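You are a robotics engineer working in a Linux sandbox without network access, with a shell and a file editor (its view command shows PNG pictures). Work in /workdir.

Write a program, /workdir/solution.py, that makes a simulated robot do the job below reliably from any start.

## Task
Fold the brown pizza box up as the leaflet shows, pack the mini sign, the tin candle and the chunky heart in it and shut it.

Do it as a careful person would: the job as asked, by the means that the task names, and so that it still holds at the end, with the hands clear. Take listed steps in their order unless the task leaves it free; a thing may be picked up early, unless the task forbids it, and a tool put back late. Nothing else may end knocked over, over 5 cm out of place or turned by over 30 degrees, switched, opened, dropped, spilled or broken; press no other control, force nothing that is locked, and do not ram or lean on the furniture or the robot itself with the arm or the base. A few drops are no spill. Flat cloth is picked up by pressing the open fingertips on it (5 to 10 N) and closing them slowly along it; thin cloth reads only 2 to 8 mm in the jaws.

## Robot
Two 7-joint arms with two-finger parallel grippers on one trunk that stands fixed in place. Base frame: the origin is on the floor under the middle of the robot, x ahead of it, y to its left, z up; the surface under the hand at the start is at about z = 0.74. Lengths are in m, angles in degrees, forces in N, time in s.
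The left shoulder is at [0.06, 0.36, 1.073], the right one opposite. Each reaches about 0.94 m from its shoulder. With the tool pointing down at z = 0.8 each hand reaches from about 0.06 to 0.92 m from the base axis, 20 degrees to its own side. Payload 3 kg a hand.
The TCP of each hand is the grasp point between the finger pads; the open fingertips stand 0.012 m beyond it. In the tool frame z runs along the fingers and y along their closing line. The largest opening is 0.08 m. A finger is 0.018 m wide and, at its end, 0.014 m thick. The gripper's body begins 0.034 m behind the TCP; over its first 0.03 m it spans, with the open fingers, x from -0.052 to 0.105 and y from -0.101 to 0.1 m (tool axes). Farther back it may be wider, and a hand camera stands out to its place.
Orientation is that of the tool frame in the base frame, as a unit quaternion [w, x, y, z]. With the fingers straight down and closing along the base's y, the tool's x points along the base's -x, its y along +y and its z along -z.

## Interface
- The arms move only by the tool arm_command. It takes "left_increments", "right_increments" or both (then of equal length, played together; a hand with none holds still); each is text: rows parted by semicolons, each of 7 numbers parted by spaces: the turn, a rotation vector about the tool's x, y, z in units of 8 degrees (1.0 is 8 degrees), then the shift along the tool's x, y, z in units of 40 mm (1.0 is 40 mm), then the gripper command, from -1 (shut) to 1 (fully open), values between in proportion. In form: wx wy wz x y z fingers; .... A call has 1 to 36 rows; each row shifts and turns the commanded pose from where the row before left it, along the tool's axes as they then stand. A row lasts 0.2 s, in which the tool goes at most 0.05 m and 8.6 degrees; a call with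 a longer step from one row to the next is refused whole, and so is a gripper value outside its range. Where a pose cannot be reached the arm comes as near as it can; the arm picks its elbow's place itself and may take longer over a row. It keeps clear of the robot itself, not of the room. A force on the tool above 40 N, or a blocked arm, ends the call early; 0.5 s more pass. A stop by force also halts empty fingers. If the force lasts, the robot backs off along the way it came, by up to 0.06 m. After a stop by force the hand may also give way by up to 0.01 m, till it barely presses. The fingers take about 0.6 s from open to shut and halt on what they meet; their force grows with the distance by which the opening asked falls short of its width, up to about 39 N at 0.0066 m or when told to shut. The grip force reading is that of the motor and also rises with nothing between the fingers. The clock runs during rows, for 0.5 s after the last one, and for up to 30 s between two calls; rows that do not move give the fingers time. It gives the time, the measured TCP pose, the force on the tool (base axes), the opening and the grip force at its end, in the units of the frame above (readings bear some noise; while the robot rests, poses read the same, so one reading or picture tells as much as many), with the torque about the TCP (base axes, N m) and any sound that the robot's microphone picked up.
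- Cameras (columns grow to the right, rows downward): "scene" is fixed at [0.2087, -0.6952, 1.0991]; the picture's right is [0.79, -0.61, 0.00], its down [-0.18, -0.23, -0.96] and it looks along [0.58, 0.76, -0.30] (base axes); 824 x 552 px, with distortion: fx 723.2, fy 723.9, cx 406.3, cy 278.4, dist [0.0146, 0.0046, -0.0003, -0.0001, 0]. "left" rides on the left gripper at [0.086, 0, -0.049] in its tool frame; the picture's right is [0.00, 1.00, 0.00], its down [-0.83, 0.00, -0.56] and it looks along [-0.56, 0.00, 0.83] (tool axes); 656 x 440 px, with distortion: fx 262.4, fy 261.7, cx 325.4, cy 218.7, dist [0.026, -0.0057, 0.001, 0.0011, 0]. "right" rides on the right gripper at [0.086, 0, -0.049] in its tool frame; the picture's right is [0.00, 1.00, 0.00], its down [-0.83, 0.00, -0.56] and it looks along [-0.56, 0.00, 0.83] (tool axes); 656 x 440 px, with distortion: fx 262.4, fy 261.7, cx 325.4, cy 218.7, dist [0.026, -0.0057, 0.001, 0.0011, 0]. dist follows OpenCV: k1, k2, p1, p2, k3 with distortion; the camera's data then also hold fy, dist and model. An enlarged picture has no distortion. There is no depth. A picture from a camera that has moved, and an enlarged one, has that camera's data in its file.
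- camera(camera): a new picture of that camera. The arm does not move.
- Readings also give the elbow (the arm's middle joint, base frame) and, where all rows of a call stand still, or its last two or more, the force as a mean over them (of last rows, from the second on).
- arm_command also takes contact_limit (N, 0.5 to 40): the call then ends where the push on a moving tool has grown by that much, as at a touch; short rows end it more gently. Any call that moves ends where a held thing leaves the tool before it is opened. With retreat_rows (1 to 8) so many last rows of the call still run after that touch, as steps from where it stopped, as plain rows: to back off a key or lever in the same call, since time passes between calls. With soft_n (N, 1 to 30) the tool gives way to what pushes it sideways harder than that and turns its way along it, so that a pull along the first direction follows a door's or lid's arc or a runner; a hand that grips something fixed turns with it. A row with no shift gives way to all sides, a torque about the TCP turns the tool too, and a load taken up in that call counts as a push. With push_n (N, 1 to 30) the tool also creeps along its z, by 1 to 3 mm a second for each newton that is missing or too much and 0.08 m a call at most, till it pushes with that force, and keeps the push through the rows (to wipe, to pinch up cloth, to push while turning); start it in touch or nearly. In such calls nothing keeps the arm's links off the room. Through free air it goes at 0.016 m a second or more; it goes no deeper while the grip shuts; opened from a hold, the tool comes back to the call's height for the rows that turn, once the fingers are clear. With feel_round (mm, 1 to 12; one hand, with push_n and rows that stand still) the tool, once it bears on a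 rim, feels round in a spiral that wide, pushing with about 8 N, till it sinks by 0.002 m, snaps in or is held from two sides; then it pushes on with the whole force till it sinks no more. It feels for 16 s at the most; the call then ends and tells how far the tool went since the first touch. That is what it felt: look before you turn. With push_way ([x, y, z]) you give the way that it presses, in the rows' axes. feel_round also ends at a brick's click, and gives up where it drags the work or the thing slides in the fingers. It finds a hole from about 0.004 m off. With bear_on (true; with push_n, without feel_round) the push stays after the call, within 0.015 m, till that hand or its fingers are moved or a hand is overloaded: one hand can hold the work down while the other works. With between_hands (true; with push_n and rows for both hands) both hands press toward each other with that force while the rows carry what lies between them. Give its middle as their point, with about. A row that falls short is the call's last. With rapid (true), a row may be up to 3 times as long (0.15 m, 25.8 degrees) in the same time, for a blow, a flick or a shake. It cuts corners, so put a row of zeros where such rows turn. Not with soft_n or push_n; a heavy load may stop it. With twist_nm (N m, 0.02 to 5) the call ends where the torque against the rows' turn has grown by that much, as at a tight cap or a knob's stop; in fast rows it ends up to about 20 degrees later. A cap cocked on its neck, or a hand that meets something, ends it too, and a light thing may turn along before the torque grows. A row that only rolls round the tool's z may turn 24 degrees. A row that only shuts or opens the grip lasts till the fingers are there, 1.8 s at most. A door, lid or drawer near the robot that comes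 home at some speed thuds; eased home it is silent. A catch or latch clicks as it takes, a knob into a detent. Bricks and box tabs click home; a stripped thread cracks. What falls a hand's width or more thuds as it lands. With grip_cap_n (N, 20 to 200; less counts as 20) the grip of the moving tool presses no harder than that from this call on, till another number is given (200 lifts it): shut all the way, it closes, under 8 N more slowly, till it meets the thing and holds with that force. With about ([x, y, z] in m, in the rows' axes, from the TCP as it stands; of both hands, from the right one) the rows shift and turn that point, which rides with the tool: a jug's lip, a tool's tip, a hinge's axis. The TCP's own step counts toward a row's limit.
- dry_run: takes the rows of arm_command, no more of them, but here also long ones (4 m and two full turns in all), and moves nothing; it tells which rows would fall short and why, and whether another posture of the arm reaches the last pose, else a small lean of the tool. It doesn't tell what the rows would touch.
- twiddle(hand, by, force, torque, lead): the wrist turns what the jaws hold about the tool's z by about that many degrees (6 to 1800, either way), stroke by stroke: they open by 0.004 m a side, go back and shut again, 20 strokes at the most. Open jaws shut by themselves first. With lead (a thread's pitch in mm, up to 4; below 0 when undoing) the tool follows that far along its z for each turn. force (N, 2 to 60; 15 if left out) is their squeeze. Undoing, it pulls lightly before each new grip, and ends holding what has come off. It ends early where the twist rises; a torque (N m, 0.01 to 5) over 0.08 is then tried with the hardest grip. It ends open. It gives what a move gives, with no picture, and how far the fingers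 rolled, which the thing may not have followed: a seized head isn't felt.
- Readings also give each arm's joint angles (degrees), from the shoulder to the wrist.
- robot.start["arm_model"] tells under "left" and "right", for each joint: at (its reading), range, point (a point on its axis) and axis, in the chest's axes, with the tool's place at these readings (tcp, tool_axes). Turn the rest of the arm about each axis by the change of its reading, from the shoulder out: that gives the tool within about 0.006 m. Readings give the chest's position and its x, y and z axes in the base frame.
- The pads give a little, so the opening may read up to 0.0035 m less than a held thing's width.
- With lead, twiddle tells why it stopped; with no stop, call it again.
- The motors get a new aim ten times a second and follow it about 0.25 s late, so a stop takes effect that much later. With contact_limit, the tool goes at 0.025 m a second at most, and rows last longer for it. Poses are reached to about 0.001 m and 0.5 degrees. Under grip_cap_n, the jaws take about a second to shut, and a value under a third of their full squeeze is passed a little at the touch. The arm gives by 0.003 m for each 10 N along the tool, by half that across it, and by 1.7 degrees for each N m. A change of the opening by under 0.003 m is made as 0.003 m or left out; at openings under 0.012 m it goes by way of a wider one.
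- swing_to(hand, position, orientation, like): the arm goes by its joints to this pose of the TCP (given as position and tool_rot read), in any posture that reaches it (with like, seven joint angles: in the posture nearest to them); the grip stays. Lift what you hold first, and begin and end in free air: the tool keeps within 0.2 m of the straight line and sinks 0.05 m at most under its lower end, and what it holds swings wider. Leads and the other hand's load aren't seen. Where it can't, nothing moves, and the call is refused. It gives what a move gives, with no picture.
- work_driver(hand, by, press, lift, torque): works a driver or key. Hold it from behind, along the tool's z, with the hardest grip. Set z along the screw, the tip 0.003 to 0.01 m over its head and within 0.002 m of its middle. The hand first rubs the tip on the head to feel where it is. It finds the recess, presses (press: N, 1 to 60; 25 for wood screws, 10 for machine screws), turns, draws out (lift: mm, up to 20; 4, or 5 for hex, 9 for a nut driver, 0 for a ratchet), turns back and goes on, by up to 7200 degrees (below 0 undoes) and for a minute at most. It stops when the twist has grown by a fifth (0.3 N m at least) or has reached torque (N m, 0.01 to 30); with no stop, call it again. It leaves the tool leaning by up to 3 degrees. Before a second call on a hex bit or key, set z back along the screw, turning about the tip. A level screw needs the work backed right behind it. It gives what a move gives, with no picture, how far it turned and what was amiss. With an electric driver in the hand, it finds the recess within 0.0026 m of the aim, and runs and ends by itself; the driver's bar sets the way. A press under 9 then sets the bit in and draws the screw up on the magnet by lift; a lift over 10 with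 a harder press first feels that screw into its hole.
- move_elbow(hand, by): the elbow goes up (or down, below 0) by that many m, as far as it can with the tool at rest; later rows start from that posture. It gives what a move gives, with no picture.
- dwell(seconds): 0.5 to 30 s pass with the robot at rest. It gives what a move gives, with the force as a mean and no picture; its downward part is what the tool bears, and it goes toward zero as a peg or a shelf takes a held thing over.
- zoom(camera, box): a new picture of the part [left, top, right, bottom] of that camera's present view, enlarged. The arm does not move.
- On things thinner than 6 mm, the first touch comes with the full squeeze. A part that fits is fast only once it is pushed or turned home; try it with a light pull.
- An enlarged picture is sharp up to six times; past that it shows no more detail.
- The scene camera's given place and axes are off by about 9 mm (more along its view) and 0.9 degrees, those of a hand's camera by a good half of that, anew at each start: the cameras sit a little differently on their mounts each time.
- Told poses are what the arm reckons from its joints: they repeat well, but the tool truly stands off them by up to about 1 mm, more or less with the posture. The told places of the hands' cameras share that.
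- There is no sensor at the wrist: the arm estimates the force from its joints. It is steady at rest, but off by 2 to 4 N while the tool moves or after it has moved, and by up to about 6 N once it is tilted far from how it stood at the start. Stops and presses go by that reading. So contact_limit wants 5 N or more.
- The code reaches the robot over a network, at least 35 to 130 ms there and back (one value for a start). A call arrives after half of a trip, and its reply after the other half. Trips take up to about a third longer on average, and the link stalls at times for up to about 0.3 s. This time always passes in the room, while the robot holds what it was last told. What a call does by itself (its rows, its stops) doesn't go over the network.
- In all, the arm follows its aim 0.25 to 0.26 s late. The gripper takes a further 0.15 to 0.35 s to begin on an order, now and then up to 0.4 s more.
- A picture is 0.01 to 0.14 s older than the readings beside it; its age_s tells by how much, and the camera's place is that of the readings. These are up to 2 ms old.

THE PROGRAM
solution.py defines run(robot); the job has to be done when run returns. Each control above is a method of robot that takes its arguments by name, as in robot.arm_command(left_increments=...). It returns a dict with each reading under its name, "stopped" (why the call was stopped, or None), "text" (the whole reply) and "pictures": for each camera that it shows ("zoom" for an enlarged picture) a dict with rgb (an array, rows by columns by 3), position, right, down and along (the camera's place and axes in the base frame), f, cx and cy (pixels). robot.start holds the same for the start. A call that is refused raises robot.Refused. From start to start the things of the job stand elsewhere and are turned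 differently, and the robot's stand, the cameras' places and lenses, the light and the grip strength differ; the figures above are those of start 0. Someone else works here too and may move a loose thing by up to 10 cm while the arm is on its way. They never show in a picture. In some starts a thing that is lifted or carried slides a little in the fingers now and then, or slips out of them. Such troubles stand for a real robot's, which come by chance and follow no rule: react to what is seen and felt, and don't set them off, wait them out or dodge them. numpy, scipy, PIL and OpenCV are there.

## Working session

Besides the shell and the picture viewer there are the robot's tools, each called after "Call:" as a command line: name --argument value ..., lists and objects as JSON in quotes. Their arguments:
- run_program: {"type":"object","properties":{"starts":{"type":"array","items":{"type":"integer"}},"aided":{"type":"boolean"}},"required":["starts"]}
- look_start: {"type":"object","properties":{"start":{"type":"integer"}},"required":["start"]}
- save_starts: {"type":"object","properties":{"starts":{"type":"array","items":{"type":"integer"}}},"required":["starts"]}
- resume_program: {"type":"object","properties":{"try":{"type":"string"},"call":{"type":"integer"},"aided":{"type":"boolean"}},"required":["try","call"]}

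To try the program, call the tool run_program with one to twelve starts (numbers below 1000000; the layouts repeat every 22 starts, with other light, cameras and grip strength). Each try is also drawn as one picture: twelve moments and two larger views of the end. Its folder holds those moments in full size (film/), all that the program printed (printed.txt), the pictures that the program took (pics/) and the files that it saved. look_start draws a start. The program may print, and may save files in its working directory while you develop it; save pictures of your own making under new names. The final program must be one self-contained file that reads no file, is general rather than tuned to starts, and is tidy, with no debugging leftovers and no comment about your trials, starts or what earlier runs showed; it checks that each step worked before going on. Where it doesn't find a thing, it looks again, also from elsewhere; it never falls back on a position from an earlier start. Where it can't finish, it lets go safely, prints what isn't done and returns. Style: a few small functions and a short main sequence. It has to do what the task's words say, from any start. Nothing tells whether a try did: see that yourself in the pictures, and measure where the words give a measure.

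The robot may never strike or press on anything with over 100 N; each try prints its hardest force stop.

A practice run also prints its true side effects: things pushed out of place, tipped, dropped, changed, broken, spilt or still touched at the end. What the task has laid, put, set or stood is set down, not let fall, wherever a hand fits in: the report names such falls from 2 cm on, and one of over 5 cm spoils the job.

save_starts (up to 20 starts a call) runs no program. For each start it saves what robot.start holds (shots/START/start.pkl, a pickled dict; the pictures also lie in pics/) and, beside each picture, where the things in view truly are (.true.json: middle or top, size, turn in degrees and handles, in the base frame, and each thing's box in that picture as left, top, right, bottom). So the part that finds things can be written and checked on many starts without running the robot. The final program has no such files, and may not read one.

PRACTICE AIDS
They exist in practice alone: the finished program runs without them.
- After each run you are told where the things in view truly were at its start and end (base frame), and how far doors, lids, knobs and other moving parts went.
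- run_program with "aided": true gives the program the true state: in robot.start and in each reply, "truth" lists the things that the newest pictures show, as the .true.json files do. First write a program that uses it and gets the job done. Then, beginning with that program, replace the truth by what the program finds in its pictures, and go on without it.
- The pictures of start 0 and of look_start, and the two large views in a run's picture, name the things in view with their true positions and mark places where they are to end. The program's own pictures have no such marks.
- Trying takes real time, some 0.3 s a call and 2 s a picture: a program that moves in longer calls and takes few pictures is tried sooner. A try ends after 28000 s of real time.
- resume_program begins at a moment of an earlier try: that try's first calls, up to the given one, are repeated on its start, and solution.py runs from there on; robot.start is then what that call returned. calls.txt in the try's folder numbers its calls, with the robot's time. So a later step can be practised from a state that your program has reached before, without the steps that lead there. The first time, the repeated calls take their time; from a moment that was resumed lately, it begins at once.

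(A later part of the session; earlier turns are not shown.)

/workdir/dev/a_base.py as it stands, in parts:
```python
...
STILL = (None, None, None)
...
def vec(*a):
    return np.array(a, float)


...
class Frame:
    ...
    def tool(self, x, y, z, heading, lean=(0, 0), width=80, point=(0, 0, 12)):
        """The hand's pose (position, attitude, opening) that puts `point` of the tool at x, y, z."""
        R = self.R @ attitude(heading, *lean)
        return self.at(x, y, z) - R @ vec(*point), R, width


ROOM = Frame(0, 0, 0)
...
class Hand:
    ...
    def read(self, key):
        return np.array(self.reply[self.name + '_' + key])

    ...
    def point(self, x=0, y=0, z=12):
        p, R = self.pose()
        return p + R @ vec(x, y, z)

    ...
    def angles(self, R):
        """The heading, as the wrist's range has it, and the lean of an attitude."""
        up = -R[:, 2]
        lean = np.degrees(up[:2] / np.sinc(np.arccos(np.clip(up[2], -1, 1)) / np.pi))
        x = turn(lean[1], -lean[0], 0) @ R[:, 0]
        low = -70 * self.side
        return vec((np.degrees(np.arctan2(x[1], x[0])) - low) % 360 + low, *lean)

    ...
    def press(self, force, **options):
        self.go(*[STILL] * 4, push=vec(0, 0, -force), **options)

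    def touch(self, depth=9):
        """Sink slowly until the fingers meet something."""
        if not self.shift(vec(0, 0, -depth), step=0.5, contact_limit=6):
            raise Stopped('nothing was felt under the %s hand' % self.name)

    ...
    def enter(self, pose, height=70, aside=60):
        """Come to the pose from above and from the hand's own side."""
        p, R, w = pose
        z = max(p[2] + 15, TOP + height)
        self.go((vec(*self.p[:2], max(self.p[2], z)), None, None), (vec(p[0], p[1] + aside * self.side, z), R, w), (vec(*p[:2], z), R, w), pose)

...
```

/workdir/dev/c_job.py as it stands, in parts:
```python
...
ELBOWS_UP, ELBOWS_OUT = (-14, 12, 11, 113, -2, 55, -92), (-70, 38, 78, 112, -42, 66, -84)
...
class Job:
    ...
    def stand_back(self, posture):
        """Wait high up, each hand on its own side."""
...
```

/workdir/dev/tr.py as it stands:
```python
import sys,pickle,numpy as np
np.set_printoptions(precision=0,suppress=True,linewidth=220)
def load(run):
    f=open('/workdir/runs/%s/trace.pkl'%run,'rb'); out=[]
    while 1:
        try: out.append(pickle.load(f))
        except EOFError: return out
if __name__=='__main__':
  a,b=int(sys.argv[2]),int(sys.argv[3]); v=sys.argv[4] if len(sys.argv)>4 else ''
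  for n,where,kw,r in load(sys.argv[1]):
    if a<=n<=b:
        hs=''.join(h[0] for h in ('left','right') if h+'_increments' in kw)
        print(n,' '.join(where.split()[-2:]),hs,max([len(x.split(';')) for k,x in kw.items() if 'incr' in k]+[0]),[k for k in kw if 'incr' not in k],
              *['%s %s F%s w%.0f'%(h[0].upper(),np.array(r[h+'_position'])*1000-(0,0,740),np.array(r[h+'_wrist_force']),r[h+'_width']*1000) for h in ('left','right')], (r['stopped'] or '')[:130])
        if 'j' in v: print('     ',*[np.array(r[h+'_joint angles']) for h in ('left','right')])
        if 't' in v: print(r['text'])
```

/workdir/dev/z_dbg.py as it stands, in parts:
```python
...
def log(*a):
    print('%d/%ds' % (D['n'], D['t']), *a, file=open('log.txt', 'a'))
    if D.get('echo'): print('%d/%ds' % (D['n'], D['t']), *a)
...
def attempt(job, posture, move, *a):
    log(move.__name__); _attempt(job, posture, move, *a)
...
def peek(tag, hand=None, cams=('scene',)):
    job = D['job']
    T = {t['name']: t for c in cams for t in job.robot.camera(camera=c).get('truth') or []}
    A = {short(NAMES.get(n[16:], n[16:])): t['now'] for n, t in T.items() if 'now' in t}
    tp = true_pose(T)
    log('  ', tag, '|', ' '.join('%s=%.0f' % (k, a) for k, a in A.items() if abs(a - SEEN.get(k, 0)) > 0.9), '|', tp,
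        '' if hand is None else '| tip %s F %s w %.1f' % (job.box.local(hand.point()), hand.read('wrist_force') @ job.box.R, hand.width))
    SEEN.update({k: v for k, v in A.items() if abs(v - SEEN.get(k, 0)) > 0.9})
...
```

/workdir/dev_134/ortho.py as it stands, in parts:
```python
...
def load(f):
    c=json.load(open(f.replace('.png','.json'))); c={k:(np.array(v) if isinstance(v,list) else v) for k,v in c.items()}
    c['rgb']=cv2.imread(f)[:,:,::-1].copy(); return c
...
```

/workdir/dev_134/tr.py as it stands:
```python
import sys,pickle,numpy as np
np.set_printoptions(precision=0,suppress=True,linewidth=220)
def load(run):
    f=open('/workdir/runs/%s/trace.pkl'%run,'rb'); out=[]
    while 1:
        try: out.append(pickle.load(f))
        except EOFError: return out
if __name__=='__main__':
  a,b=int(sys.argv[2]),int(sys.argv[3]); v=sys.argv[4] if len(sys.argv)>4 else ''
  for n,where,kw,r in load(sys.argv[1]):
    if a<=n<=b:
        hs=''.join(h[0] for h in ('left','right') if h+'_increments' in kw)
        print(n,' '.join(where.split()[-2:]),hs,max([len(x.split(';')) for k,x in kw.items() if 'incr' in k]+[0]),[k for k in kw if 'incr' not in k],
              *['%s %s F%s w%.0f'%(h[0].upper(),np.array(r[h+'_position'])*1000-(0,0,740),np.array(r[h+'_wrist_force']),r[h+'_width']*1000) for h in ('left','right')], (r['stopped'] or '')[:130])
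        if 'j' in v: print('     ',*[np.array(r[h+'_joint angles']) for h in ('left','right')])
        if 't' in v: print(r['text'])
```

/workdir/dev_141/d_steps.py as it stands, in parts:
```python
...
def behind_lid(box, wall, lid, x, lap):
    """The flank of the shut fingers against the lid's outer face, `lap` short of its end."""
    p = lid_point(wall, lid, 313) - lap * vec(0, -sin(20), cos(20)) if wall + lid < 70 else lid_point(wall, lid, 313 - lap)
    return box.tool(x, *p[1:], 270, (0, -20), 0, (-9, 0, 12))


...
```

```bash
cd /workdir; python3 dev/tr.py 154_start22 272 284 j; python3 dev/tr.py 154_start27 253 265;  python3 dev/tr.py 154_start27 353 366 j; python3 dev/tr.py 154_start24 385 398
```

```text
273 fold:1403 stand_back:693 lr 6 [] L [660. 430. 272.] F[-2. -1. -1.] w80 R [ 660. -371.  272.] F[ 0.  0. -0.] w80 
      [-64.  26.  63. 110. -26.  61. -79.] [-54.  22.  58. 111. -21.  59. -77.]
274 enter:260 _g:1548 l 11 [] L [651. 198.  66.] F[-1.  2. -2.] w0 R [ 660. -371.  272.] F[-0. -0.  0.] w80 
      [-44.  56.  54. 115. -26.  29. -72.] [-54.  22.  58. 111. -21.  59. -77.]
275 shift:238 _g:1548 l 28 ['contact_limit'] L [651. 198.  59.] F[-1.  2.  1.] w0 R [ 660. -370.  272.] F[-0. -0.  0.] w80 stopped in row 20 (left hand): the force on the tool changed by as much as was asked; the commanded pose now lies on the row's lin
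      [-43.  57.  53. 115. -26.  29. -72.] [-54.  22.  58. 111. -21.  59. -77.]
276 press:244 _g:1548 l 4 ['bear_on', 'push_n', 'push_way'] L [651. 197.  59.] F[-7.  3. 19.] w0 R [ 660. -370.  272.] F[-0. -0. -0.] w80 
      [-43.  57.  53. 115. -26.  28. -72.] [-54.  22.  58. 111. -21.  59. -77.]
277 enter:260 _g:1548 r 10 [] L [651. 197.  59.] F[-8.  4. 20.] w0 R [ 651. -253.   35.] F[ 0.  1. -1.] w0 
      [-43.  57.  53. 115. -26.  28. -73.] [-38.  51.  44. 114. -26.  30. -73.]
278 raise_back:1284 _g:1548 r 5 [] L [652. 198.  59.] F[-6.  4. 18.] w0 R [ 652. -216.   36.] F[ 0. -7.  1.] w0 
      [-43.  57.  53. 114. -26.  29. -73.] [-34.  51.  43. 114. -26.  28. -70.]
279 raise_back:1285 _g:1548 r 36 [] L [652. 198.  59.] F[-5.  4. 19.] w0 R [650.  52. 172.] F[-2.  0.  0.] w0 
      [-43.  57.  53. 114. -26.  29. -72.] [ -7.  48.  48.  94. -23.  42. -47.]
280 raise_back:1285 _g:1548 r 22 [] L [652. 198.  59.] F[-3.  5. 20.] w0 R [ 651. -148.  142.] F[-1.  0.  0.] w0 
      [-43.  57.  53. 114. -26.  28. -72.] [-33.  41.  52. 114. -20.  36. -64.]
281 leave:264 _g:1548 r 3 [] L [652. 198.  59.] F[-4.  4. 20.] w0 R [ 651. -188.  141.] F[-0.  1. -0.] w0 
      [-43.  57.  53. 114. -26.  28. -72.] [-38.  40.  53. 116. -19.  37. -68.]
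282 leave:264 _g:1548 r 2 [] L [652. 198.  59.] F[-3.  4. 20.] w0 R [ 651. -188.  142.] F[-0.  1. -0.] w0 
      [-43.  57.  53. 114. -26.  28. -72.] [-38.  40.  53. 116. -19.  37. -68.]
283 leave:264 _g:1548 l 4 [] L [650. 197. 121.] F[ 0.  1. -1.] w0 R [ 651. -188.  141.] F[-0.  0. -0.] w0 
      [-48.  51.  59. 117. -22.  33. -71.] [-38.  40.  53. 116. -19.  37. -68.]
284 _fresh:1530 views:625 lr 16 [] L [651. 188. 252.] F[-2. -0.  0.] w80 R [502. -63. 261.] F[-1.  1. -2.] w80 
      [-37.  29.  60. 108. -29.  60. -55.] [-23.   4.  57. 127.  -4.  51.  37.]
254 fold:1403 stand_back:693 lr 8 [] L [661. 429. 273.] F[ 1.  1. -0.] w80 R [ 660. -370.  272.] F[ 0. -0. -1.] w80 
255 enter:260 _g:1548 l 12 [] L [652. 138.  66.] F[ 2. -1.  1.] w0 R [ 660. -370.  272.] F[-1. -1. -1.] w80 
256 shift:238 _g:1548 l 28 ['contact_limit'] L [652. 138.  60.] F[ 1. -2. -1.] w0 R [ 660. -370.  272.] F[-1. -2. -1.] w80 stopped in row 23 (left hand): the force on the tool changed by as much as was asked; the commanded pose now lies on the row's lin
257 press:244 _g:1548 l 4 ['bear_on', 'push_n', 'push_way'] L [652. 138.  60.] F[-5. -1. 19.] w0 R [ 659. -370.  272.] F[-1. -2. -1.] w80 
258 enter:260 _g:1548 r 10 [] L [652. 138.  60.] F[-5.  2. 20.] w0 R [ 658. -312.   36.] F[ 0. -0.  1.] w0 
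259 raise_back:1284 _g:1548 r 5 [] L [652. 138.  60.] F[-4.  1. 19.] w0 R [ 658. -276.   36.] F[ 1. -6.  1.] w0 
260 raise_back:1285 _g:1548 r 36 [] L [653. 138.  59.] F[-2.  1. 21.] w0 R [654.  -7. 173.] F[ 1. -2.  4.] w0 
261 raise_back:1285 _g:1548 r 22 [] L [653. 138.  59.] F[-2.  2. 20.] w0 R [ 657. -207.  142.] F[ 1. -0. -0.] w0 
262 leave:264 _g:1548 r 3 [] L [653. 139.  59.] F[-2.  0. 19.] w0 R [ 657. -248.  142.] F[ 0. -0.  0.] w0 
263 leave:264 _g:1548 r 2 [] L [653. 138.  59.] F[-3.  0. 20.] w0 R [ 657. -248.  142.] F[ 0. -0.  0.] w0 
264 leave:264 _g:1548 l 4 [] L [651. 138. 121.] F[ 2. -1.  0.] w0 R [ 658. -247.  141.] F[-1. -1.  1.] w0 
265 _fresh:1530 views:625 lr 16 [] L [652. 128. 252.] F[ 1. -1. -2.] w80 R [ 506. -125.  262.] F[-0. -0. -1.] w80 
354 fold:1403 stand_back:693 lr 9 [] L [662. 428. 271.] F[ 1. -1. -1.] w80 R [ 660. -370.  272.] F[-0. -1.  0.] w80 
      [-74.  62.  91. 106. -62.  84. -60.] [-46.  18.  48. 111. -16.  58. -80.]
355 stand_back:696 swing:234  0 ['hand', 'position', 'orientation', 'like'] L [661. 431. 272.] F[ 2. -2. -3.] w80 R [ 660. -370.  272.] F[-0. -1.  0.] w80 
      [-70.  34.  73. 108. -36.  65. -73.] [-46.  18.  48. 111. -16.  58. -80.]
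356 stand_back:696 swing:234  0 ['hand', 'position', 'orientation', 'like'] L [661. 430. 272.] F[ 1. -1. -3.] w80 R [ 660. -370.  272.] F[-0. -1. -0.] w80 
      [-70.  34.  73. 108. -36.  65. -73.] [-58.  25.  63. 111. -26.  60. -74.]
357 press_lid:1331 _g:1548 r 12 [] L [660. 430. 272.] F[ 1.  0. -2.] w80 R [648.  29. 122.] F[-0. -2.  0.] w0 
      [-70.  34.  73. 109. -36.  65. -73.] [  4.  41.  30. 104. -46.  25.  33.]
358 press_lid:1332 _g:1548 r 8 [] L [660. 430. 272.] F[ 2.  1. -1.] w80 R [658.  35.  95.] F[-1. -0.  2.] w0 
      [-70.  34.  73. 109. -36.  65. -73.] [  7.  46.  28. 100. -47.  24.  34.]
359 press_lid:1333 _g:1548 l 11 [] L [730. 137.  72.] F[-1. -0. -1.] w0 R [658.  35.  95.] F[ 1. -1.  1.] w0 
      [ -14.   82.   62.   50.  -37.   91. -122.] [  7.  46.  28. 100. -47.  24.  34.]
360 press_lid:1334 _g:1548 l 8 [] L [699. 118.  73.] F[2. 1. 0.] w0 R [658.  34.  95.] F[-0. -2.  2.] w0 
      [ -20.   78.   63.   65.  -37.   84. -116.] [  7.  46.  28. 100. -47.  24.  33.]
361 press_lid:1335 _g:1548 r 5 [] L [698. 117.  72.] F[-2.  1. -2.] w0 R [661.  36.  81.] F[-2. -4.  5.] w0 
      [ -20.   78.   63.   65.  -37.   84. -117.] [  8.  48.  27.  98. -47.  23.  34.]
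362 press_lid:1336 _g:1548 l 8 [] L [722. 132. 115.] F[-0. -1. -1.] w0 R [661.  36.  80.] F[-1. -2.  4.] w0 
      [ -17.   77.   63.   56.  -35.   91. -119.] [  8.  48.  27.  98. -47.  23.  34.]
363 press_lid:1337 _g:1548 r 8 [] L [721. 132. 115.] F[-1. -1. -1.] w0 R [662.  37.  66.] F[-5. -4. 20.] w0 
      [ -17.   77.   63.   56.  -35.   91. -119.] [  9.  50.  25.  97. -48.  22.  34.]
364 shift:238 _g:1548 r 4 [] L [722. 132. 115.] F[-1. -1. -1.] w0 R [662.  37.  67.] F[-2. -1.  5.] w0 
      [ -17.   77.   63.   56.  -35.   91. -119.] [  9.  49.  25.  97. -48.  22.  34.]
365 leave:264 _g:1548 l 2 [] L [722. 132. 130.] F[-2. -1. -4.] w0 R [662.  37.  67.] F[-2. -1.  5.] w0 
      [ -17.   76.   63.   56.  -34.   92. -119.] [  9.  49.  25.  97. -48.  22.  34.]
366 leave:264 _g:1548 r 4 [] L [722. 132. 129.] F[-0. -2. -3.] w0 R [663.  37. 130.] F[ 0. -1. -0.] w0 
      [ -17.   76.   63.   56.  -34.   92. -119.] [  4.  43.  32. 100. -45.  28.  31.]
386 fold:1403 stand_back:693 lr 11 [] L [661. 430. 273.] F[-1. -1. -1.] w80 R [ 660. -370.  271.] F[-1.  0. -0.] w80 
387 stand_back:696 swing:234  0 ['hand', 'position', 'orientation', 'like'] L [660. 430. 272.] F[ 0.  0. -1.] w80 R [ 660. -371.  271.] F[2. 0. 1.] w80 
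388 stand_back:696 swing:234  0 ['hand', 'position', 'orientation', 'like'] L [660. 430. 272.] F[-0.  0. -1.] w80 R [ 660. -370.  272.] F[-1.  0.  1.] w80 
389 press_lid:1331 _g:1548 r 11 [] L [660. 430. 272.] F[-1. -0. -1.] w80 R [596.  -8. 121.] F[0. 0. 0.] w0 
390 press_lid:1332 _g:1548 r 8 [] L [660. 430. 272.] F[-1. -0. -1.] w80 R [607.  -2.  94.] F[-0.  3.  2.] w0 
391 press_lid:1333 _g:1548 l 12 [] L [678.  98.  74.] F[-2.  3.  1.] w0 R [607.  -2.  94.] F[0. 0. 1.] w0 
392 press_lid:1334 _g:1548 l 8 [] L [647.  80.  73.] F[-2.  2. -1.] w0 R [606.  -3.  94.] F[-1.  0.  0.] w0 
393 press_lid:1335 _g:1548 r 5 [] L [646.  80.  72.] F[ 0.  4. -4.] w0 R [609.  -1.  82.] F[-2. -2.  7.] w0 
394 press_lid:1336 _g:1548 l 8 [] L [670.  93. 116.] F[-2.  2.  1.] w0 R [610.  -1.  79.] F[0. 1. 2.] w0 
395 press_lid:1337 _g:1548 r 8 [] L [670.  94. 116.] F[-2.  3.  1.] w0 R [611.  -0.  61.] F[-2. -1. 14.] w0 
396 shift:238 _g:1548 r 4 [] L [671.  93. 116.] F[-2.  2.  1.] w0 R [611.   1.  65.] F[-0.  1.  1.] w0 
397 leave:264 _g:1548 l 2 [] L [670.  94. 130.] F[-1.  3. -0.] w0 R [612.   1.  65.] F[0. 1. 1.] w0 
398 leave:264 _g:1548 r 4 [] L [671.  93. 131.] F[-1.  4. -0.] w0 R [611.   0. 130.] F[ 1.  1. -1.] w0 
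```

View /workdir/runs/154_start27/film.png

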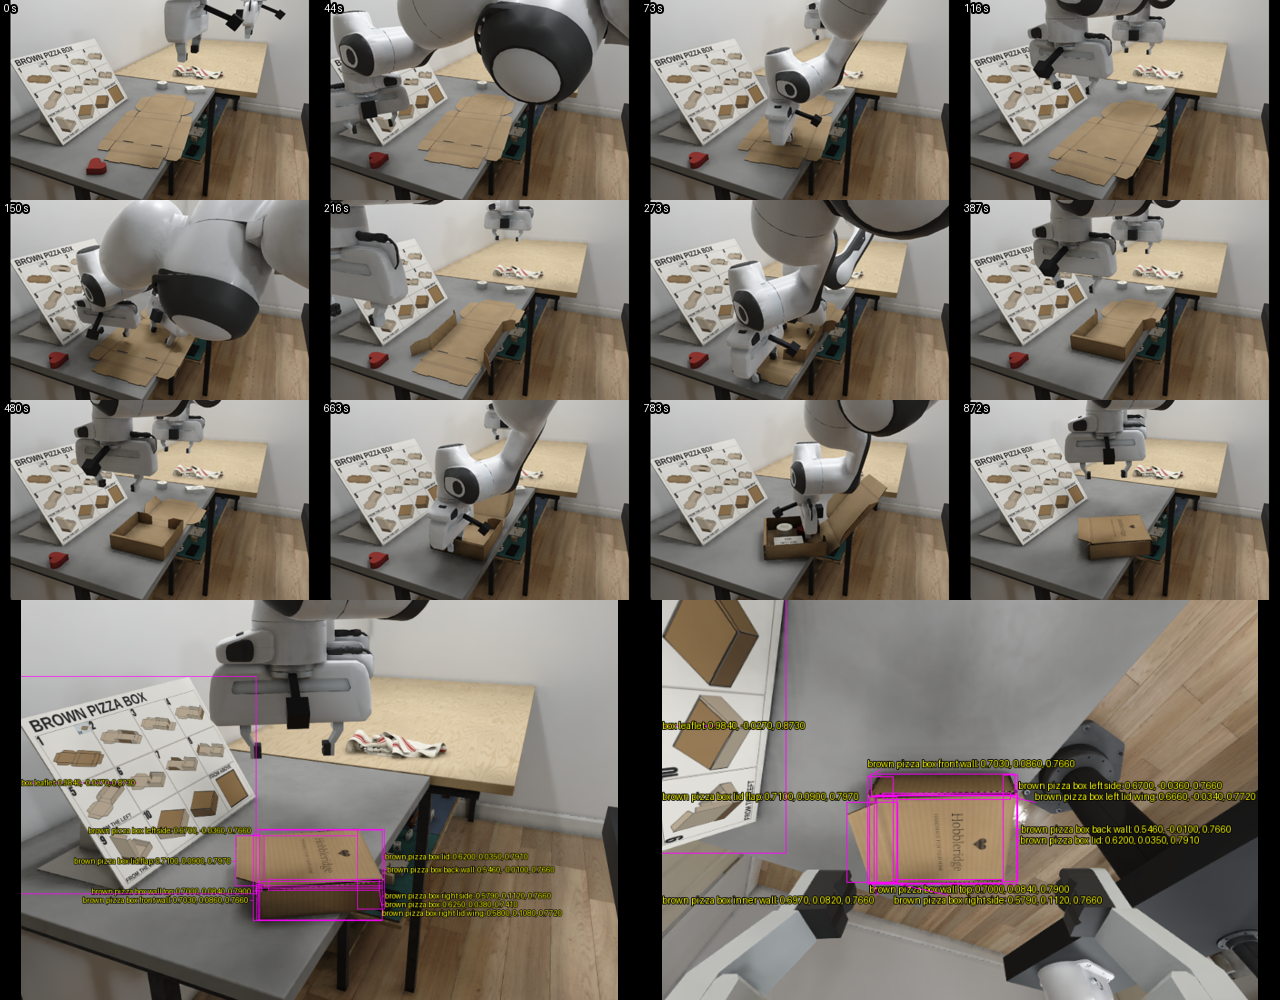

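```bash
cd /workdir; cat > dev/fa.py <<'E'
import sys,glob,pickle,re
names=sys.argv[1].split(',')
for pat in sys.argv[2:]:
  for d in sorted(glob.glob('/workdir/runs/%s*'%pat)):
    moves={}
    last=''
    try: lines=open(d+'/log.txt').read().splitlines()
    except: continue
    mv=[(int(l.split('/')[0]),l.split()[1]) for l in lines if re.fullmatch(r'\S+ \w+',l.strip())]
    out=[]
    for f in sorted(glob.glob(d+'/look_*.pkl'),key=lambda f:int(re.findall(r'look_(\d+)',f)[0])):
        n=int(re.findall(r'look_(\d+)',f)[0])
        m=[b for a,b in mv if a<n]
        m=m[-1] if m else ''
        if m not in ('fold_flap','lift_lid','raise_back','tuck_wings','press_lid'): continue
        T=pickle.load(open(f,'rb'))['truth']
        out.append(''.join(w[0] for w in m.split('_'))+':'+'/'.join('%.0f'%T['brown pizza box '+k]['now'] if 'brown pizza box '+k in T else '?' for k in names))
    print(d.split('/')[-1],' '.join(out))
E
python3 dev/fa.py "lid flap,back wall,lid" 154 141 13
```

```text
154_start22 ff:95/?/0 ll:81/?/-1 rb:49/?/25 rb:48/?/26 rb:48/?/28 rb:48/?/29
154_start24 ff:94/?/0 ll:81/?/-1 rb:95/?/16 tw:95/?/74 pl:94/?/92
154_start27 ff:94/?/0 ll:81/?/-1 rb:-4/?/17 tw:-4/?/71 pl:-12/?/90
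154_start29 ff:94/?/0 ll:80/?/-1 rb:47/?/26 rb:47/?/30 rb:47/?/32 rb:47/?/35
154_start31 ff:8/?/-0 ff:95/?/0 ll:81/?/-1 rb:95/?/16 tw:95/?/73 pl:95/?/92
154_start35 ff:0/?/0 ff:94/?/0 ll:80/?/-1 rb:94/?/16 tw:94/?/70 pl:95/?/92
154_start36 ff:94/?/0 ll:80/?/-1 rb:-4/?/16 tw:-4/?/72 pl:-12/?/90
154_start37 ff:94/?/0 ll:80/?/-1 rb:94/?/17 tw:94/?/73 pl:94/?/92
141_start22 
141_start25 ff:94/?/0 ll:81/?/-1 rb:94/?/16 tw:94/?/71 pl:94/?/92
141_start26 ff:94/?/0 ll:80/?/-1 rb:84/?/16 tw:84/?/73 pl:94/?/92
141_start35 
141_start36 ff:95/?/0 ll:80/?/-1 rb:95/?/17
141_start37 
141_start40 ff:94/?/0 ll:80/?/-1 rb:82/?/-2 rb:94/?/17 tw:94/?/69 pl:94/?/92
141_start43 ff:94/?/0 ll:80/?/-1 rb:83/?/-1 rb:88/?/16 tw:88/?/70 pl:94/?/92
130_start20 pl:85/80/84 pl:85/?/84 pl:85/?/84 pl:85/?/84
131_start20 
132_start20 tw:85/90/72 pl:94/90/92
133_start21 
134_start1 ff:94/?/0 ll:81/?/-1 rb:95/?/17 tw:94/?/71 pl:94/?/92
134_start11 ff:94/?/0 ll:80/?/-1 rb:84/?/16 tw:84/?/71 pl:94/?/92
134_start12 ff:94/?/0 ll:80/?/-1 rb:95/?/17 tw:95/?/72 pl:94/?/92
134_start15 ff:94/?/0 ll:80/?/-1 rb:95/?/16 tw:95/?/72 pl:94/?/92
134_start3 ff:0/?/0 ff:95/?/0 ll:80/?/-1 rb:78/?/16
134_start4 ff:94/?/0 ll:80/?/-1 rb:84/?/16 tw:84/?/71 pl:94/?/92
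135_start3 tw:78/?/70 pl:94/?/92
136_start16 ff:94/?/0 ll:81/?/-1 rb:94/?/16 tw:94/?/70 pl:95/?/92
136_start17 ff:94/?/0 ll:80/?/-1 rb:87/?/17 tw:87/?/71 pl:94/?/92
136_start18 ff:94/?/0 ll:81/?/-1 rb:95/?/17 tw:95/?/16 tw:94/?/16 tw:94/?/16 tw:94/?/17
136_start30 ff:95/?/0 ll:81/?/-1 rb:95/?/16 tw:95/?/72 pl:95/?/92
136_start41 ff:94/?/0 ll:81/?/-1 rb:94/?/17 tw:94/?/72 pl:94/?/92
136_start42 ff:95/?/0 ll:81/?/-1 rb:95/?/17 tw:95/?/69 pl:95/?/92
137_start18 
138_start18 
139_start41 tw:94/?/71 pl:94/?/92
```

```bash
cd /workdir; sh dev/build res 154_start22 272 <<'E'
def rb(left, right, box):
    def at(total):
        wall = min(total - 5, 85)
        return behind_lid(box, wall, total - wall, 0, np.interp(total, (20, 150), (26, 50)))
    C = ('scene', 'right')
    left.enter(box.tool(0, 86.5, 60, 90, (0, 30), 0, (-9, 0, 12)), 90)
    left.touch(14)
    left.press(20, bear_on=True)
    now = box.angles['back wall'] + box.angles['lid']
    p, R, w = at(now)
    right.way_out = box.R @ vec(0, -40, 0)
    right.enter((p + right.way_out, R, w), 130)
    peek('enter', right, C)
    right.go((p, R, w), step=8)
    peek('at', right, C)
    A = np.r_[np.arange(now, 138, 3), 138]
    for i in range(0, len(A), 6):
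        right.go(*[at(a) for a in A[i:i + 6]]); peek('%.0f' % A[i:i+6][-1], right, C)
    right.go(*[at(a) for a in np.arange(132, 44, -6)]); peek('end', right, C)
def go(job):
    attempt(job, ELBOWS_OUT, rb)
E
```

```text
(no output)
```

Call:
resume_program --try "154_start22" --call 272 --aided true

```text
start 22: the program ran to its end; ended at 677 s after 40 calls; force stops 0; side effects: none; picture: runs/155_start22/film.png
truly, at the start (base frame, m): brown pizza box middle [0.717, 0.069, 0.741], turned 166.0 degrees; mini sign middle [0.622, -0.329, 0.751], turned 2.0 degrees; brown pizza box inside top [0.717, 0.068, 0.743], turned 166.0 degrees; tin candle middle [0.753, -0.321, 0.756], turned -12.0 degrees; chunky heart middle [0.87, 0.33, 0.75], turned -91.0 degrees; brown pizza box right front ear middle [0.639, 0.211, 0.741], turned to -0.0 degrees (shut 90.0, open 0.0); brown pizza box lid flap middle [0.635, -0.252, 0.741], turned to 0.0 degrees (shut 90.0, open 0.0); brown pizza box front wall middle [0.746, 0.182, 0.741], turned to -0.0 degrees (shut 90.0, open 0.0); brown pizza box wall top middle [0.753, 0.208, 0.741], turned to -0.0 degrees (shut 90.0, open 0.0); brown pizza box inner wall middle [0.76, 0.234, 0.741], turned to 0.0 degrees (shut 90.0, open 0.0); brown pizza box right side middle [0.61, 0.097, 0.741], turned to 0.0 degrees (shut 90.0, open 0.0); brown pizza box right lid wing middle [0.563, -0.128, 0.741], turned to 0.0 degrees (shut 90.0, open 0.0); brown pizza box lid middle [0.661, -0.15, 0.741], turned to 0.0 degrees (shut 90.0, open 0.0); brown pizza box left lid wing middle [0.758, -0.178, 0.741], turned to 0.0 degrees (shut 90.0, open 0.0); brown pizza box left front ear middle [0.853, 0.156, 0.741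], turned to -0.0 degrees (shut 90.0, open 0.0); brown pizza box right back ear middle [0.582, -0.015, 0.741], turned to 0.0 degrees (shut 90.0, open 0.0)
truly, at the end (base frame, m): brown pizza box middle [0.652, 0.097, 0.741], turned -179.0 degrees; brown pizza box inside top [0.652, 0.095, 0.743], turned -179.0 degrees; chunky heart middle [0.87, 0.33, 0.75], turned -91.0 degrees; brown pizza box lid flap middle [0.655, -0.138, 0.917], turned to 51.4 degrees (shut 90.0, open 0.0); brown pizza box wall top middle [0.652, 0.186, 0.79], turned to 86.8 degrees (shut 90.0, open 0.0); brown pizza box front wall middle [0.652, 0.189, 0.766], turned to 89.4 degrees (shut 90.0, open 0.0); brown pizza box inner wall middle [0.652, 0.182, 0.766], turned to 92.4 degrees (shut 90.0, open 0.0); brown pizza box right front ear middle [0.594, 0.185, 0.766], turned to 89.6 degrees (shut 90.0, open 0.0); brown pizza box lid middle [0.654, -0.091, 0.829], turned to 31.5 degrees (shut 90.0, open 0.0); brown pizza box left front ear middle [0.709, 0.186, 0.766], turned to 89.6 degrees (shut 90.0, open 0.0); brown pizza box right lid wing middle [0.56, -0.082, 0.84], turned to 49.3 degrees (shut 90.0, open 0.0); brown pizza box left lid wing middle [0.748, -0.08, 0.84], turned to 51.7 degrees (shut 90.0, open 0.0); brown pizza box right side middle [0.566, 0.096, 0.766], turned to 89.1 degrees (shut 90.0, open 0.0); brown pizza box left side middle [0.739, 0.098, 0.766], turned to 89.1 degrees (shut 90.0, open 0.0); brown pizza box back wall middle [0.653, -0.017, 0.75], turned to 21.7 degrees (shut 90.0, open 0.0); brown pizza box right back ear middle [0.593, 0.007, 0.766], turned to 86.7 degrees (shut 90.0, open 0.0)
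truly, parts that move: brown pizza box right front ear turns from 90 (shut) to 0 (open) degrees: -0 at the start, -75.3 to 99.9 on the way, 89.6 at the end; brown pizza box lid flap turns from 90 (shut) to 0 (open) degrees: 0 at the start, 0 to 172 on the way, 51.4 at the end; brown pizza box front wall turns from 90 (shut) to 0 (open) degrees: -0 at the start, -0.1 to 91.2 on the way, 89.4 at the end; brown pizza box wall top turns from 90 (shut) to 0 (open) degrees: -0 at the start, -0 to 89 on the way, 86.8 at the end; brown pizza box inner wall turns from 90 (shut) to 0 (open) degrees: 0 at the start, 0 to 115.1 on the way, 92.4 at the end; brown pizza box right side turns from 90 (shut) to 0 (open) degrees: 0 at the start, -0.2 to 160.1 on the way, 89.1 at the end; brown pizza box right lid wing turns from 90 (shut) to 0 (open) degrees: 0 at the start, -0.3 to 94.2 on the way, 49.3 at the end; brown pizza box lid turns from 90 (shut) to 0 (open) degrees: 0 at the start, -1.7 to 71.6 on the way, 31.5 at the end
272/0s rb
279/651s    enter | wt=87 FW=89 iw=92 flap=81 nfe=90 ffe=90 lid=-1 ns=89 fs=89 nw=49 fw=54 nbe=87 | [651.3  96.1   0.7] | tip [  -0.6 -345.6   24.2] F [-0.3  1.2 -0.9] w 0.0
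282/653s    at | flap=84 bw=14 | [651.6  96.6   0.3] | tip [  -0.  -309.5   25.3] F [-0.7 -6.4  0.6] w 0.0
285/655s    30 | flap=73 lid=2 bw=26 | [651.8  97.    0.6] | tip [  -0.  -289.2   79. ] F [-0.7 -7.9  4.6] w 0.0
288/657s    48 | flap=52 lid=18 bw=32 | [652.2  97.4   0.5] | tip [   0.4 -247.2  132.8] F [-2.4 -8.4  8.5] w 0.0
291/659s    66 | flap=28 lid=41 | [652.2  97.4   0.5] | tip [  -0.1 -185.8  167.3] F [ 1.  -2.5  2.6] w 0.0
294/661s    84 | flap=32 lid=47 bw=46 | [652.2  97.4   0.5] | tip [  -0.1 -126.6  180. ] F [-0.4  0.  -0.4] w 0.0
297/663s    102 | lid=51 bw=58 | [652.4  97.4   0.3] | tip [ -0.4 -79.5 177. ] F [ 0.7 -0.8  0.4] w 0.0
300/666s    120 | lid=59 bw=66 nbe=88 | [652.4  97.4   0.3] | tip [ -0.3 -41.5 159.8] F [-0.  -0.3 -0.6] w 0.0
303/668s    138 | lid=72 fw=52 bw=68 | [652.4  97.4   0.3] | tip [ -0.8 -12.3 133.3] F [0.3 0.4 0.6] w 0.0
306/669s    138 |  | [652.4  97.4   0.3] | tip [ -0.2 -11.4 132.8] F [-0.5  0.1  0.5] w 0.0
309/673s    end | flap=56 lid=32 bw=22 nbe=87 | [652.6  97.2   0.5] | tip [  -0.4 -241.3  130.5] F [-1.   0.9  1.3] w 0.0
```

```bash
cd /workdir; ls runs/155_start22/pics | head -30; cat dev/mont.py
```

```text
320_right.json
320_right.png
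326_scene.json
326_scene.png
327_right.json
327_right.png
329_scene.json
329_scene.png
330_right.json
330_right.png
332_scene.json
332_scene.png
333_right.json
333_right.png
335_scene.json
335_scene.png
336_right.json
336_right.png
338_scene.json
338_scene.png
339_right.json
339_right.png
341_scene.json
341_scene.png
342_right.json
342_right.png
344_scene.json
344_scene.png
345_right.json
345_right.png
import sys,cv2,numpy as np
def mont(files,out,cols=3,w=660,labels=None):
    ims=[]
    for i,f in enumerate(files):
        im=cv2.imread(f) if isinstance(f,str) else f
        s=w/im.shape[1]
        im=cv2.resize(im,None,fx=s,fy=s,interpolation=cv2.INTER_AREA if s<1 else cv2.INTER_CUBIC)
        l=labels[i] if labels else (f[-40:] if isinstance(f,str) else str(i))
        cv2.putText(im,l,(5,18),0,0.55,(0,0,0),3);cv2.putText(im,l,(5,18),0,0.55,(0,255,255),1)
        ims.append(im)
    h=max(i.shape[0] for i in ims)
    rows=(len(ims)+cols-1)//cols
    M=np.zeros((rows*h,cols*w,3),np.uint8)
    for i,im in enumerate(ims):
        M[i//cols*h:i//cols*h+im.shape[0],i%cols*w:i%cols*w+im.shape[1]]=im[:,:w]
    cv2.imwrite(out,M)
if __name__=='__main__':
    mont(sys.argv[4:],sys.argv[1],int(sys.argv[2]),int(sys.argv[3]))
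```

```bash
cd /workdir/runs/155_start22/pics; python3 /workdir/dev/mont.py /tmp/m.jpg 3 560 326_scene.png 329_scene.png 332_scene.png 327_right.png 330_right.png 333_right.png
```

```text
(no output)
```

View /tmp/m.jpg

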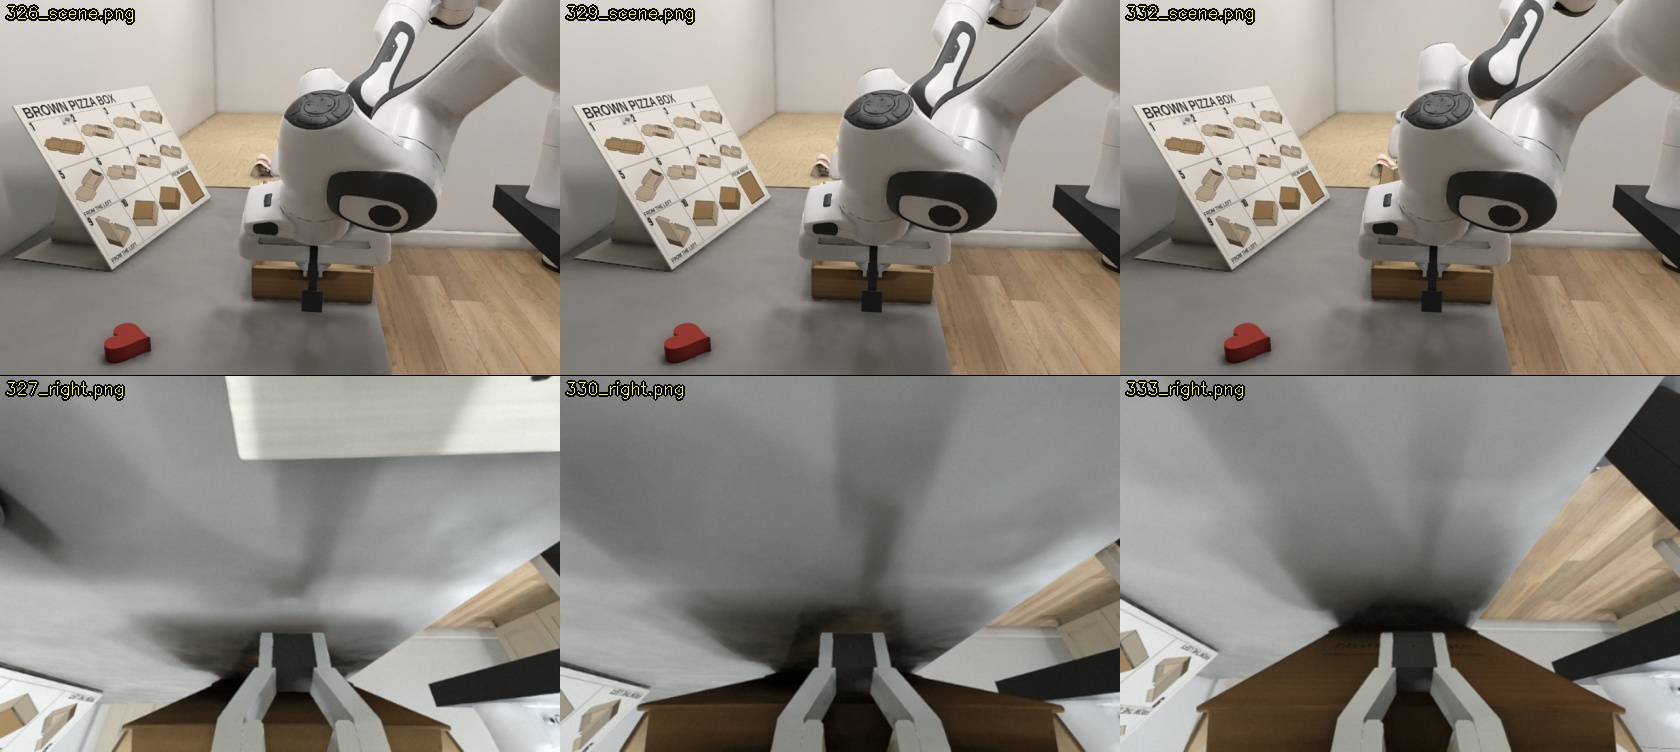

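```bash
cd /workdir; sh dev/build res 154_start22 272 <<'E'
def go(job):
    job.stand_back(ELBOWS_UP)
    pic = job.robot.camera(camera='scene')['pictures']['scene']
    eye, axes = vec(*pic['position']) * 1000, np.array([pic[k] for k in ('right', 'down', 'along')])
    print(eye, axes)
    h = job.left
    for k, heading in enumerate((0, 25, 270, 200)):
        q = vec(660, 330, 1040)
        d = q - eye; a = np.degrees(np.arctan2(d[1], d[0])) + 90
        h.go(ROOM.tool(660, 330, 270, a + heading, width=0), STILL, STILL, STILL)
        c = axes @ (h.point(0, 0, -40) - eye); u, v = c[:2] / c[2] * pic['f'] + (pic['cx'], pic['cy'])
        z = job.robot.zoom(camera='scene', box=[int(u - 130), int(max(0, v - 100)), int(u + 130), int(max(0, v - 100) + 180)])['pictures']['zoom']
        im = np.ascontiguousarray(z['rgb'][..., ::-1]); ax = np.array([z[k] for k in ('right', 'down', 'along')])
        for P in ((0, 0, 12), (0, 0, -34), (-52, 0, -34), (-52, 0, -64), (105, 0, -34), (105, 0, -64)):
            c = ax @ (h.point(*P) - vec(*z['position']) * 1000); cv2.circle(im, tuple((c[:2] / c[2] * z['f'] + (z['cx'], z['cy'])).astype(int).tolist()), 3, (0, 0, 255), -1)
        cv2.imwrite('side%d.png' % k, im)
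E
```

```text
(no output)
```

Call:
resume_program --try "154_start22" --call 272

```text
start 22: the program ran to its end; ended at 661 s after 12 calls; force stops 0; side effects: none; picture: runs/156_start22/film.png
truly, at the start (base frame, m): brown pizza box middle [0.717, 0.069, 0.741], turned 166.0 degrees; mini sign middle [0.622, -0.329, 0.751], turned 2.0 degrees; brown pizza box inside top [0.717, 0.068, 0.743], turned 166.0 degrees; tin candle middle [0.753, -0.321, 0.756], turned -12.0 degrees; chunky heart middle [0.87, 0.33, 0.75], turned -91.0 degrees; brown pizza box right front ear middle [0.639, 0.211, 0.741], turned to -0.0 degrees (shut 90.0, open 0.0); brown pizza box lid flap middle [0.635, -0.252, 0.741], turned to 0.0 degrees (shut 90.0, open 0.0); brown pizza box front wall middle [0.746, 0.182, 0.741], turned to -0.0 degrees (shut 90.0, open 0.0); brown pizza box wall top middle [0.753, 0.208, 0.741], turned to -0.0 degrees (shut 90.0, open 0.0); brown pizza box inner wall middle [0.76, 0.234, 0.741], turned to 0.0 degrees (shut 90.0, open 0.0); brown pizza box right side middle [0.61, 0.097, 0.741], turned to 0.0 degrees (shut 90.0, open 0.0); brown pizza box right lid wing middle [0.563, -0.128, 0.741], turned to 0.0 degrees (shut 90.0, open 0.0); brown pizza box lid middle [0.661, -0.15, 0.741], turned to 0.0 degrees (shut 90.0, open 0.0); brown pizza box left lid wing middle [0.758, -0.178, 0.741], turned to 0.0 degrees (shut 90.0, open 0.0); brown pizza box left front ear middle [0.853, 0.156, 0.741], turned to -0.0 degrees (shut 90.0, open 0.0); brown pizza box right back ear middle [0.582, -0.015, 0.741], turned to 0.0 degrees (shut 90.0, open 0.0)
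truly, at the end (base frame, m): brown pizza box middle [0.651, 0.096, 0.741], turned -180.0 degrees; mini sign middle [0.618, -0.36, 0.751], turned 1.0 degrees; brown pizza box inside top [0.651, 0.095, 0.743], turned -180.0 degrees; tin candle middle [0.761, -0.322, 0.756], turned -13.0 degrees; chunky heart middle [0.87, 0.33, 0.75], turned -91.0 degrees; brown pizza box lid flap middle [0.654, -0.208, 0.815], turned to 81.0 degrees (shut 90.0, open 0.0); brown pizza box wall top middle [0.65, 0.185, 0.79], turned to 87.0 degrees (shut 90.0, open 0.0); brown pizza box front wall middle [0.65, 0.188, 0.766], turned to 89.4 degrees (shut 90.0, open 0.0); brown pizza box inner wall middle [0.65, 0.181, 0.766], turned to 92.1 degrees (shut 90.0, open 0.0); brown pizza box left front ear middle [0.708, 0.185, 0.766], turned to 89.6 degrees (shut 90.0, open 0.0); brown pizza box right front ear middle [0.593, 0.184, 0.766], turned to 89.6 degrees (shut 90.0, open 0.0); tea towel middle [0.708, -0.557, 0.757], its own corners [[0.834, -0.555, 0.742], [0.739, -0.547, 0.741], [0.585, -0.625, 0.741], [0.657, -0.516, 0.755]], 19% lying open; brown pizza box lid middle [0.653, -0.126, 0.775], turned to -1.0 degrees (shut 90.0, open 0.0); brown pizza box left lid wing middle [0.746, -0.125, 0.79], turned to 54.1 degrees (shut 90.0, open 0.0); brown pizza box right lid wing middle [0.559, -0.126, 0.789], turned to 49.3 degrees (shut 90.0, open 0.0); brown pizza box left side middle [0.738, 0.097, 0.766], turned to 89.2 degrees (shut 90.0, open 0.0)
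truly, parts that move: brown pizza box right front ear turns from 90 (shut) to 0 (open) degrees: -0 at the start, -0 to 89.6 on the way, 89.6 at the end; brown pizza box lid flap turns from 90 (shut) to 0 (open) degrees: 0 at the start, 0 to 81 on the way, 81 at the end; brown pizza box front wall turns from 90 (shut) to 0 (open) degrees: -0 at the start, -0 to 89.4 on the way, 89.4 at the end; brown pizza box wall top turns from 90 (shut) to 0 (open) degrees: -0 at the start, -0 to 87 on the way, 87 at the end; brown pizza box inner wall turns from 90 (shut) to 0 (open) degrees: 0 at the start, 0 to 92.1 on the way, 92.1 at the end; brown pizza box right side turns from 90 (shut) to 0 (open) degrees: 0 at the start, 0 to 89.2 on the way, 89.2 at the end; brown pizza box right lid wing turns from 90 (shut) to 0 (open) degrees: 0 at the start, 0 to 49.3 on the way, 49.3 at the end; brown pizza box lid turns from 90 (shut) to 0 (open) degrees: 0 at the start, -1 to 0 on the way, -1 at the end
[ 652.5  852.3 1097.5] [[-1.  -0.1  0. ]
 [-0.   0.3 -1. ]
 [ 0.1 -1.  -0.3]]
```

```bash
cd /workdir/runs/156_start22; python3 /workdir/dev/mont.py /tmp/m.jpg 2 700 side0.png side1.png side2.png side3.png
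```

```text
(no output)
```

View /tmp/m.jpg

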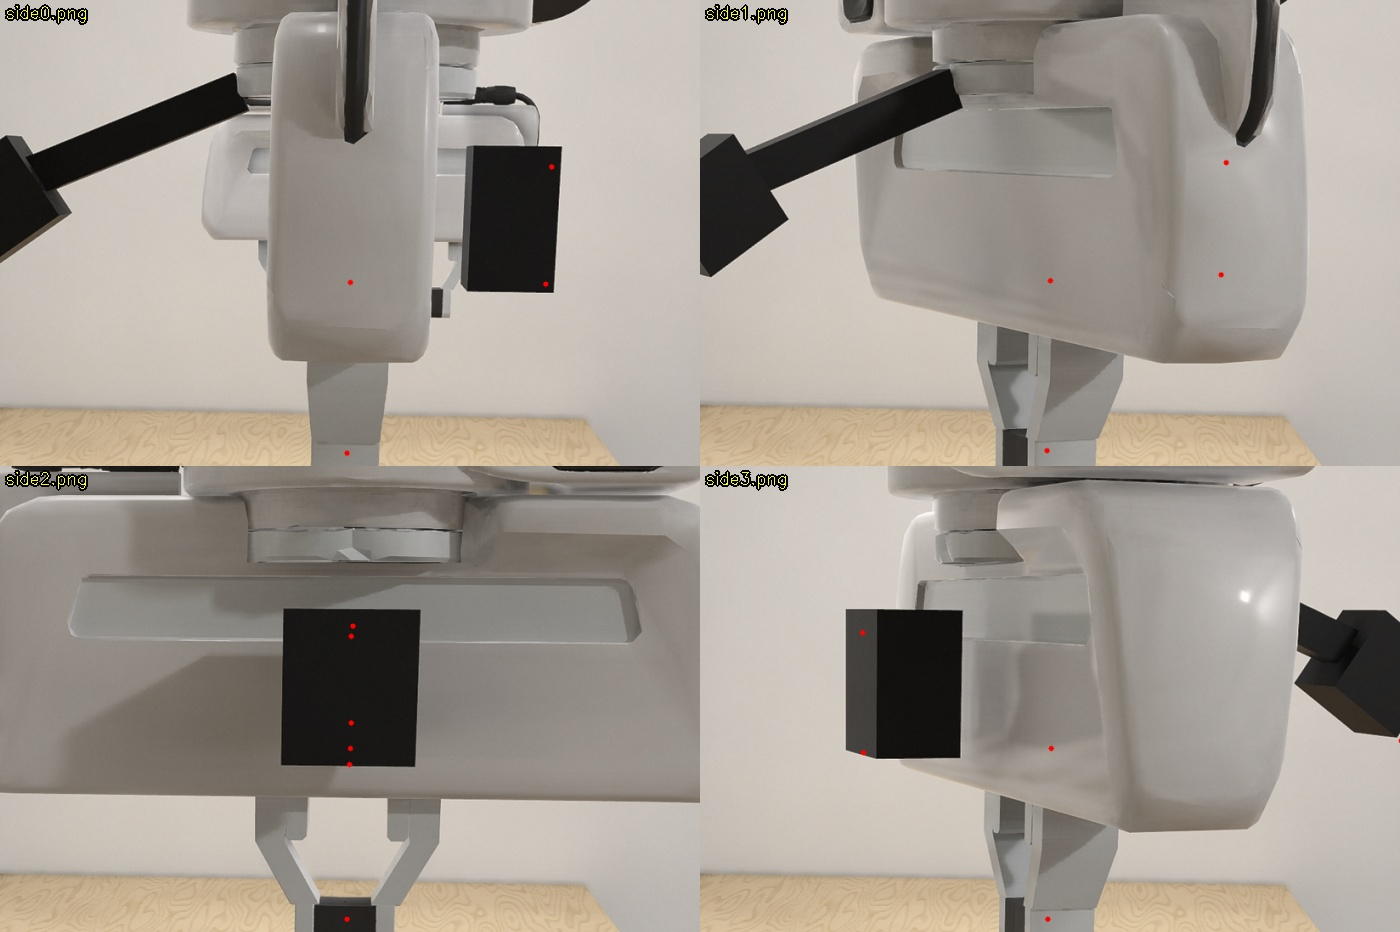

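```bash
cd /workdir; sh dev/build res 154_start22 272 <<'E'
def rb(left, right, box):
    def at(total):
        wall = min(total - 5, 85)
        return behind_lid(box, wall, total - wall, 0, np.interp(total, (20, 150), (26, 50)))
    C = ('scene', 'right')
    left.enter(box.tool(0, 86.5, 60, 90, (0, 30), 0, (-9, 0, 12)), 90)
    left.touch(14)
    left.press(20, bear_on=True)
    now = box.angles['back wall'] + box.angles['lid']
    p, R, w = at(now)
    right.way_out = box.R @ vec(0, -40, 0)
    right.enter((p + right.way_out, R, w), 130)
    peek('enter', right, C)
    for s in np.linspace(1, 0, 9)[1:]:
        right.go((p + s * right.way_out, R, w), step=8)
        peek('at %.2f' % s, right, C)
def go(job):
    attempt(job, ELBOWS_OUT, rb)
E
```

```text
(no output)
```

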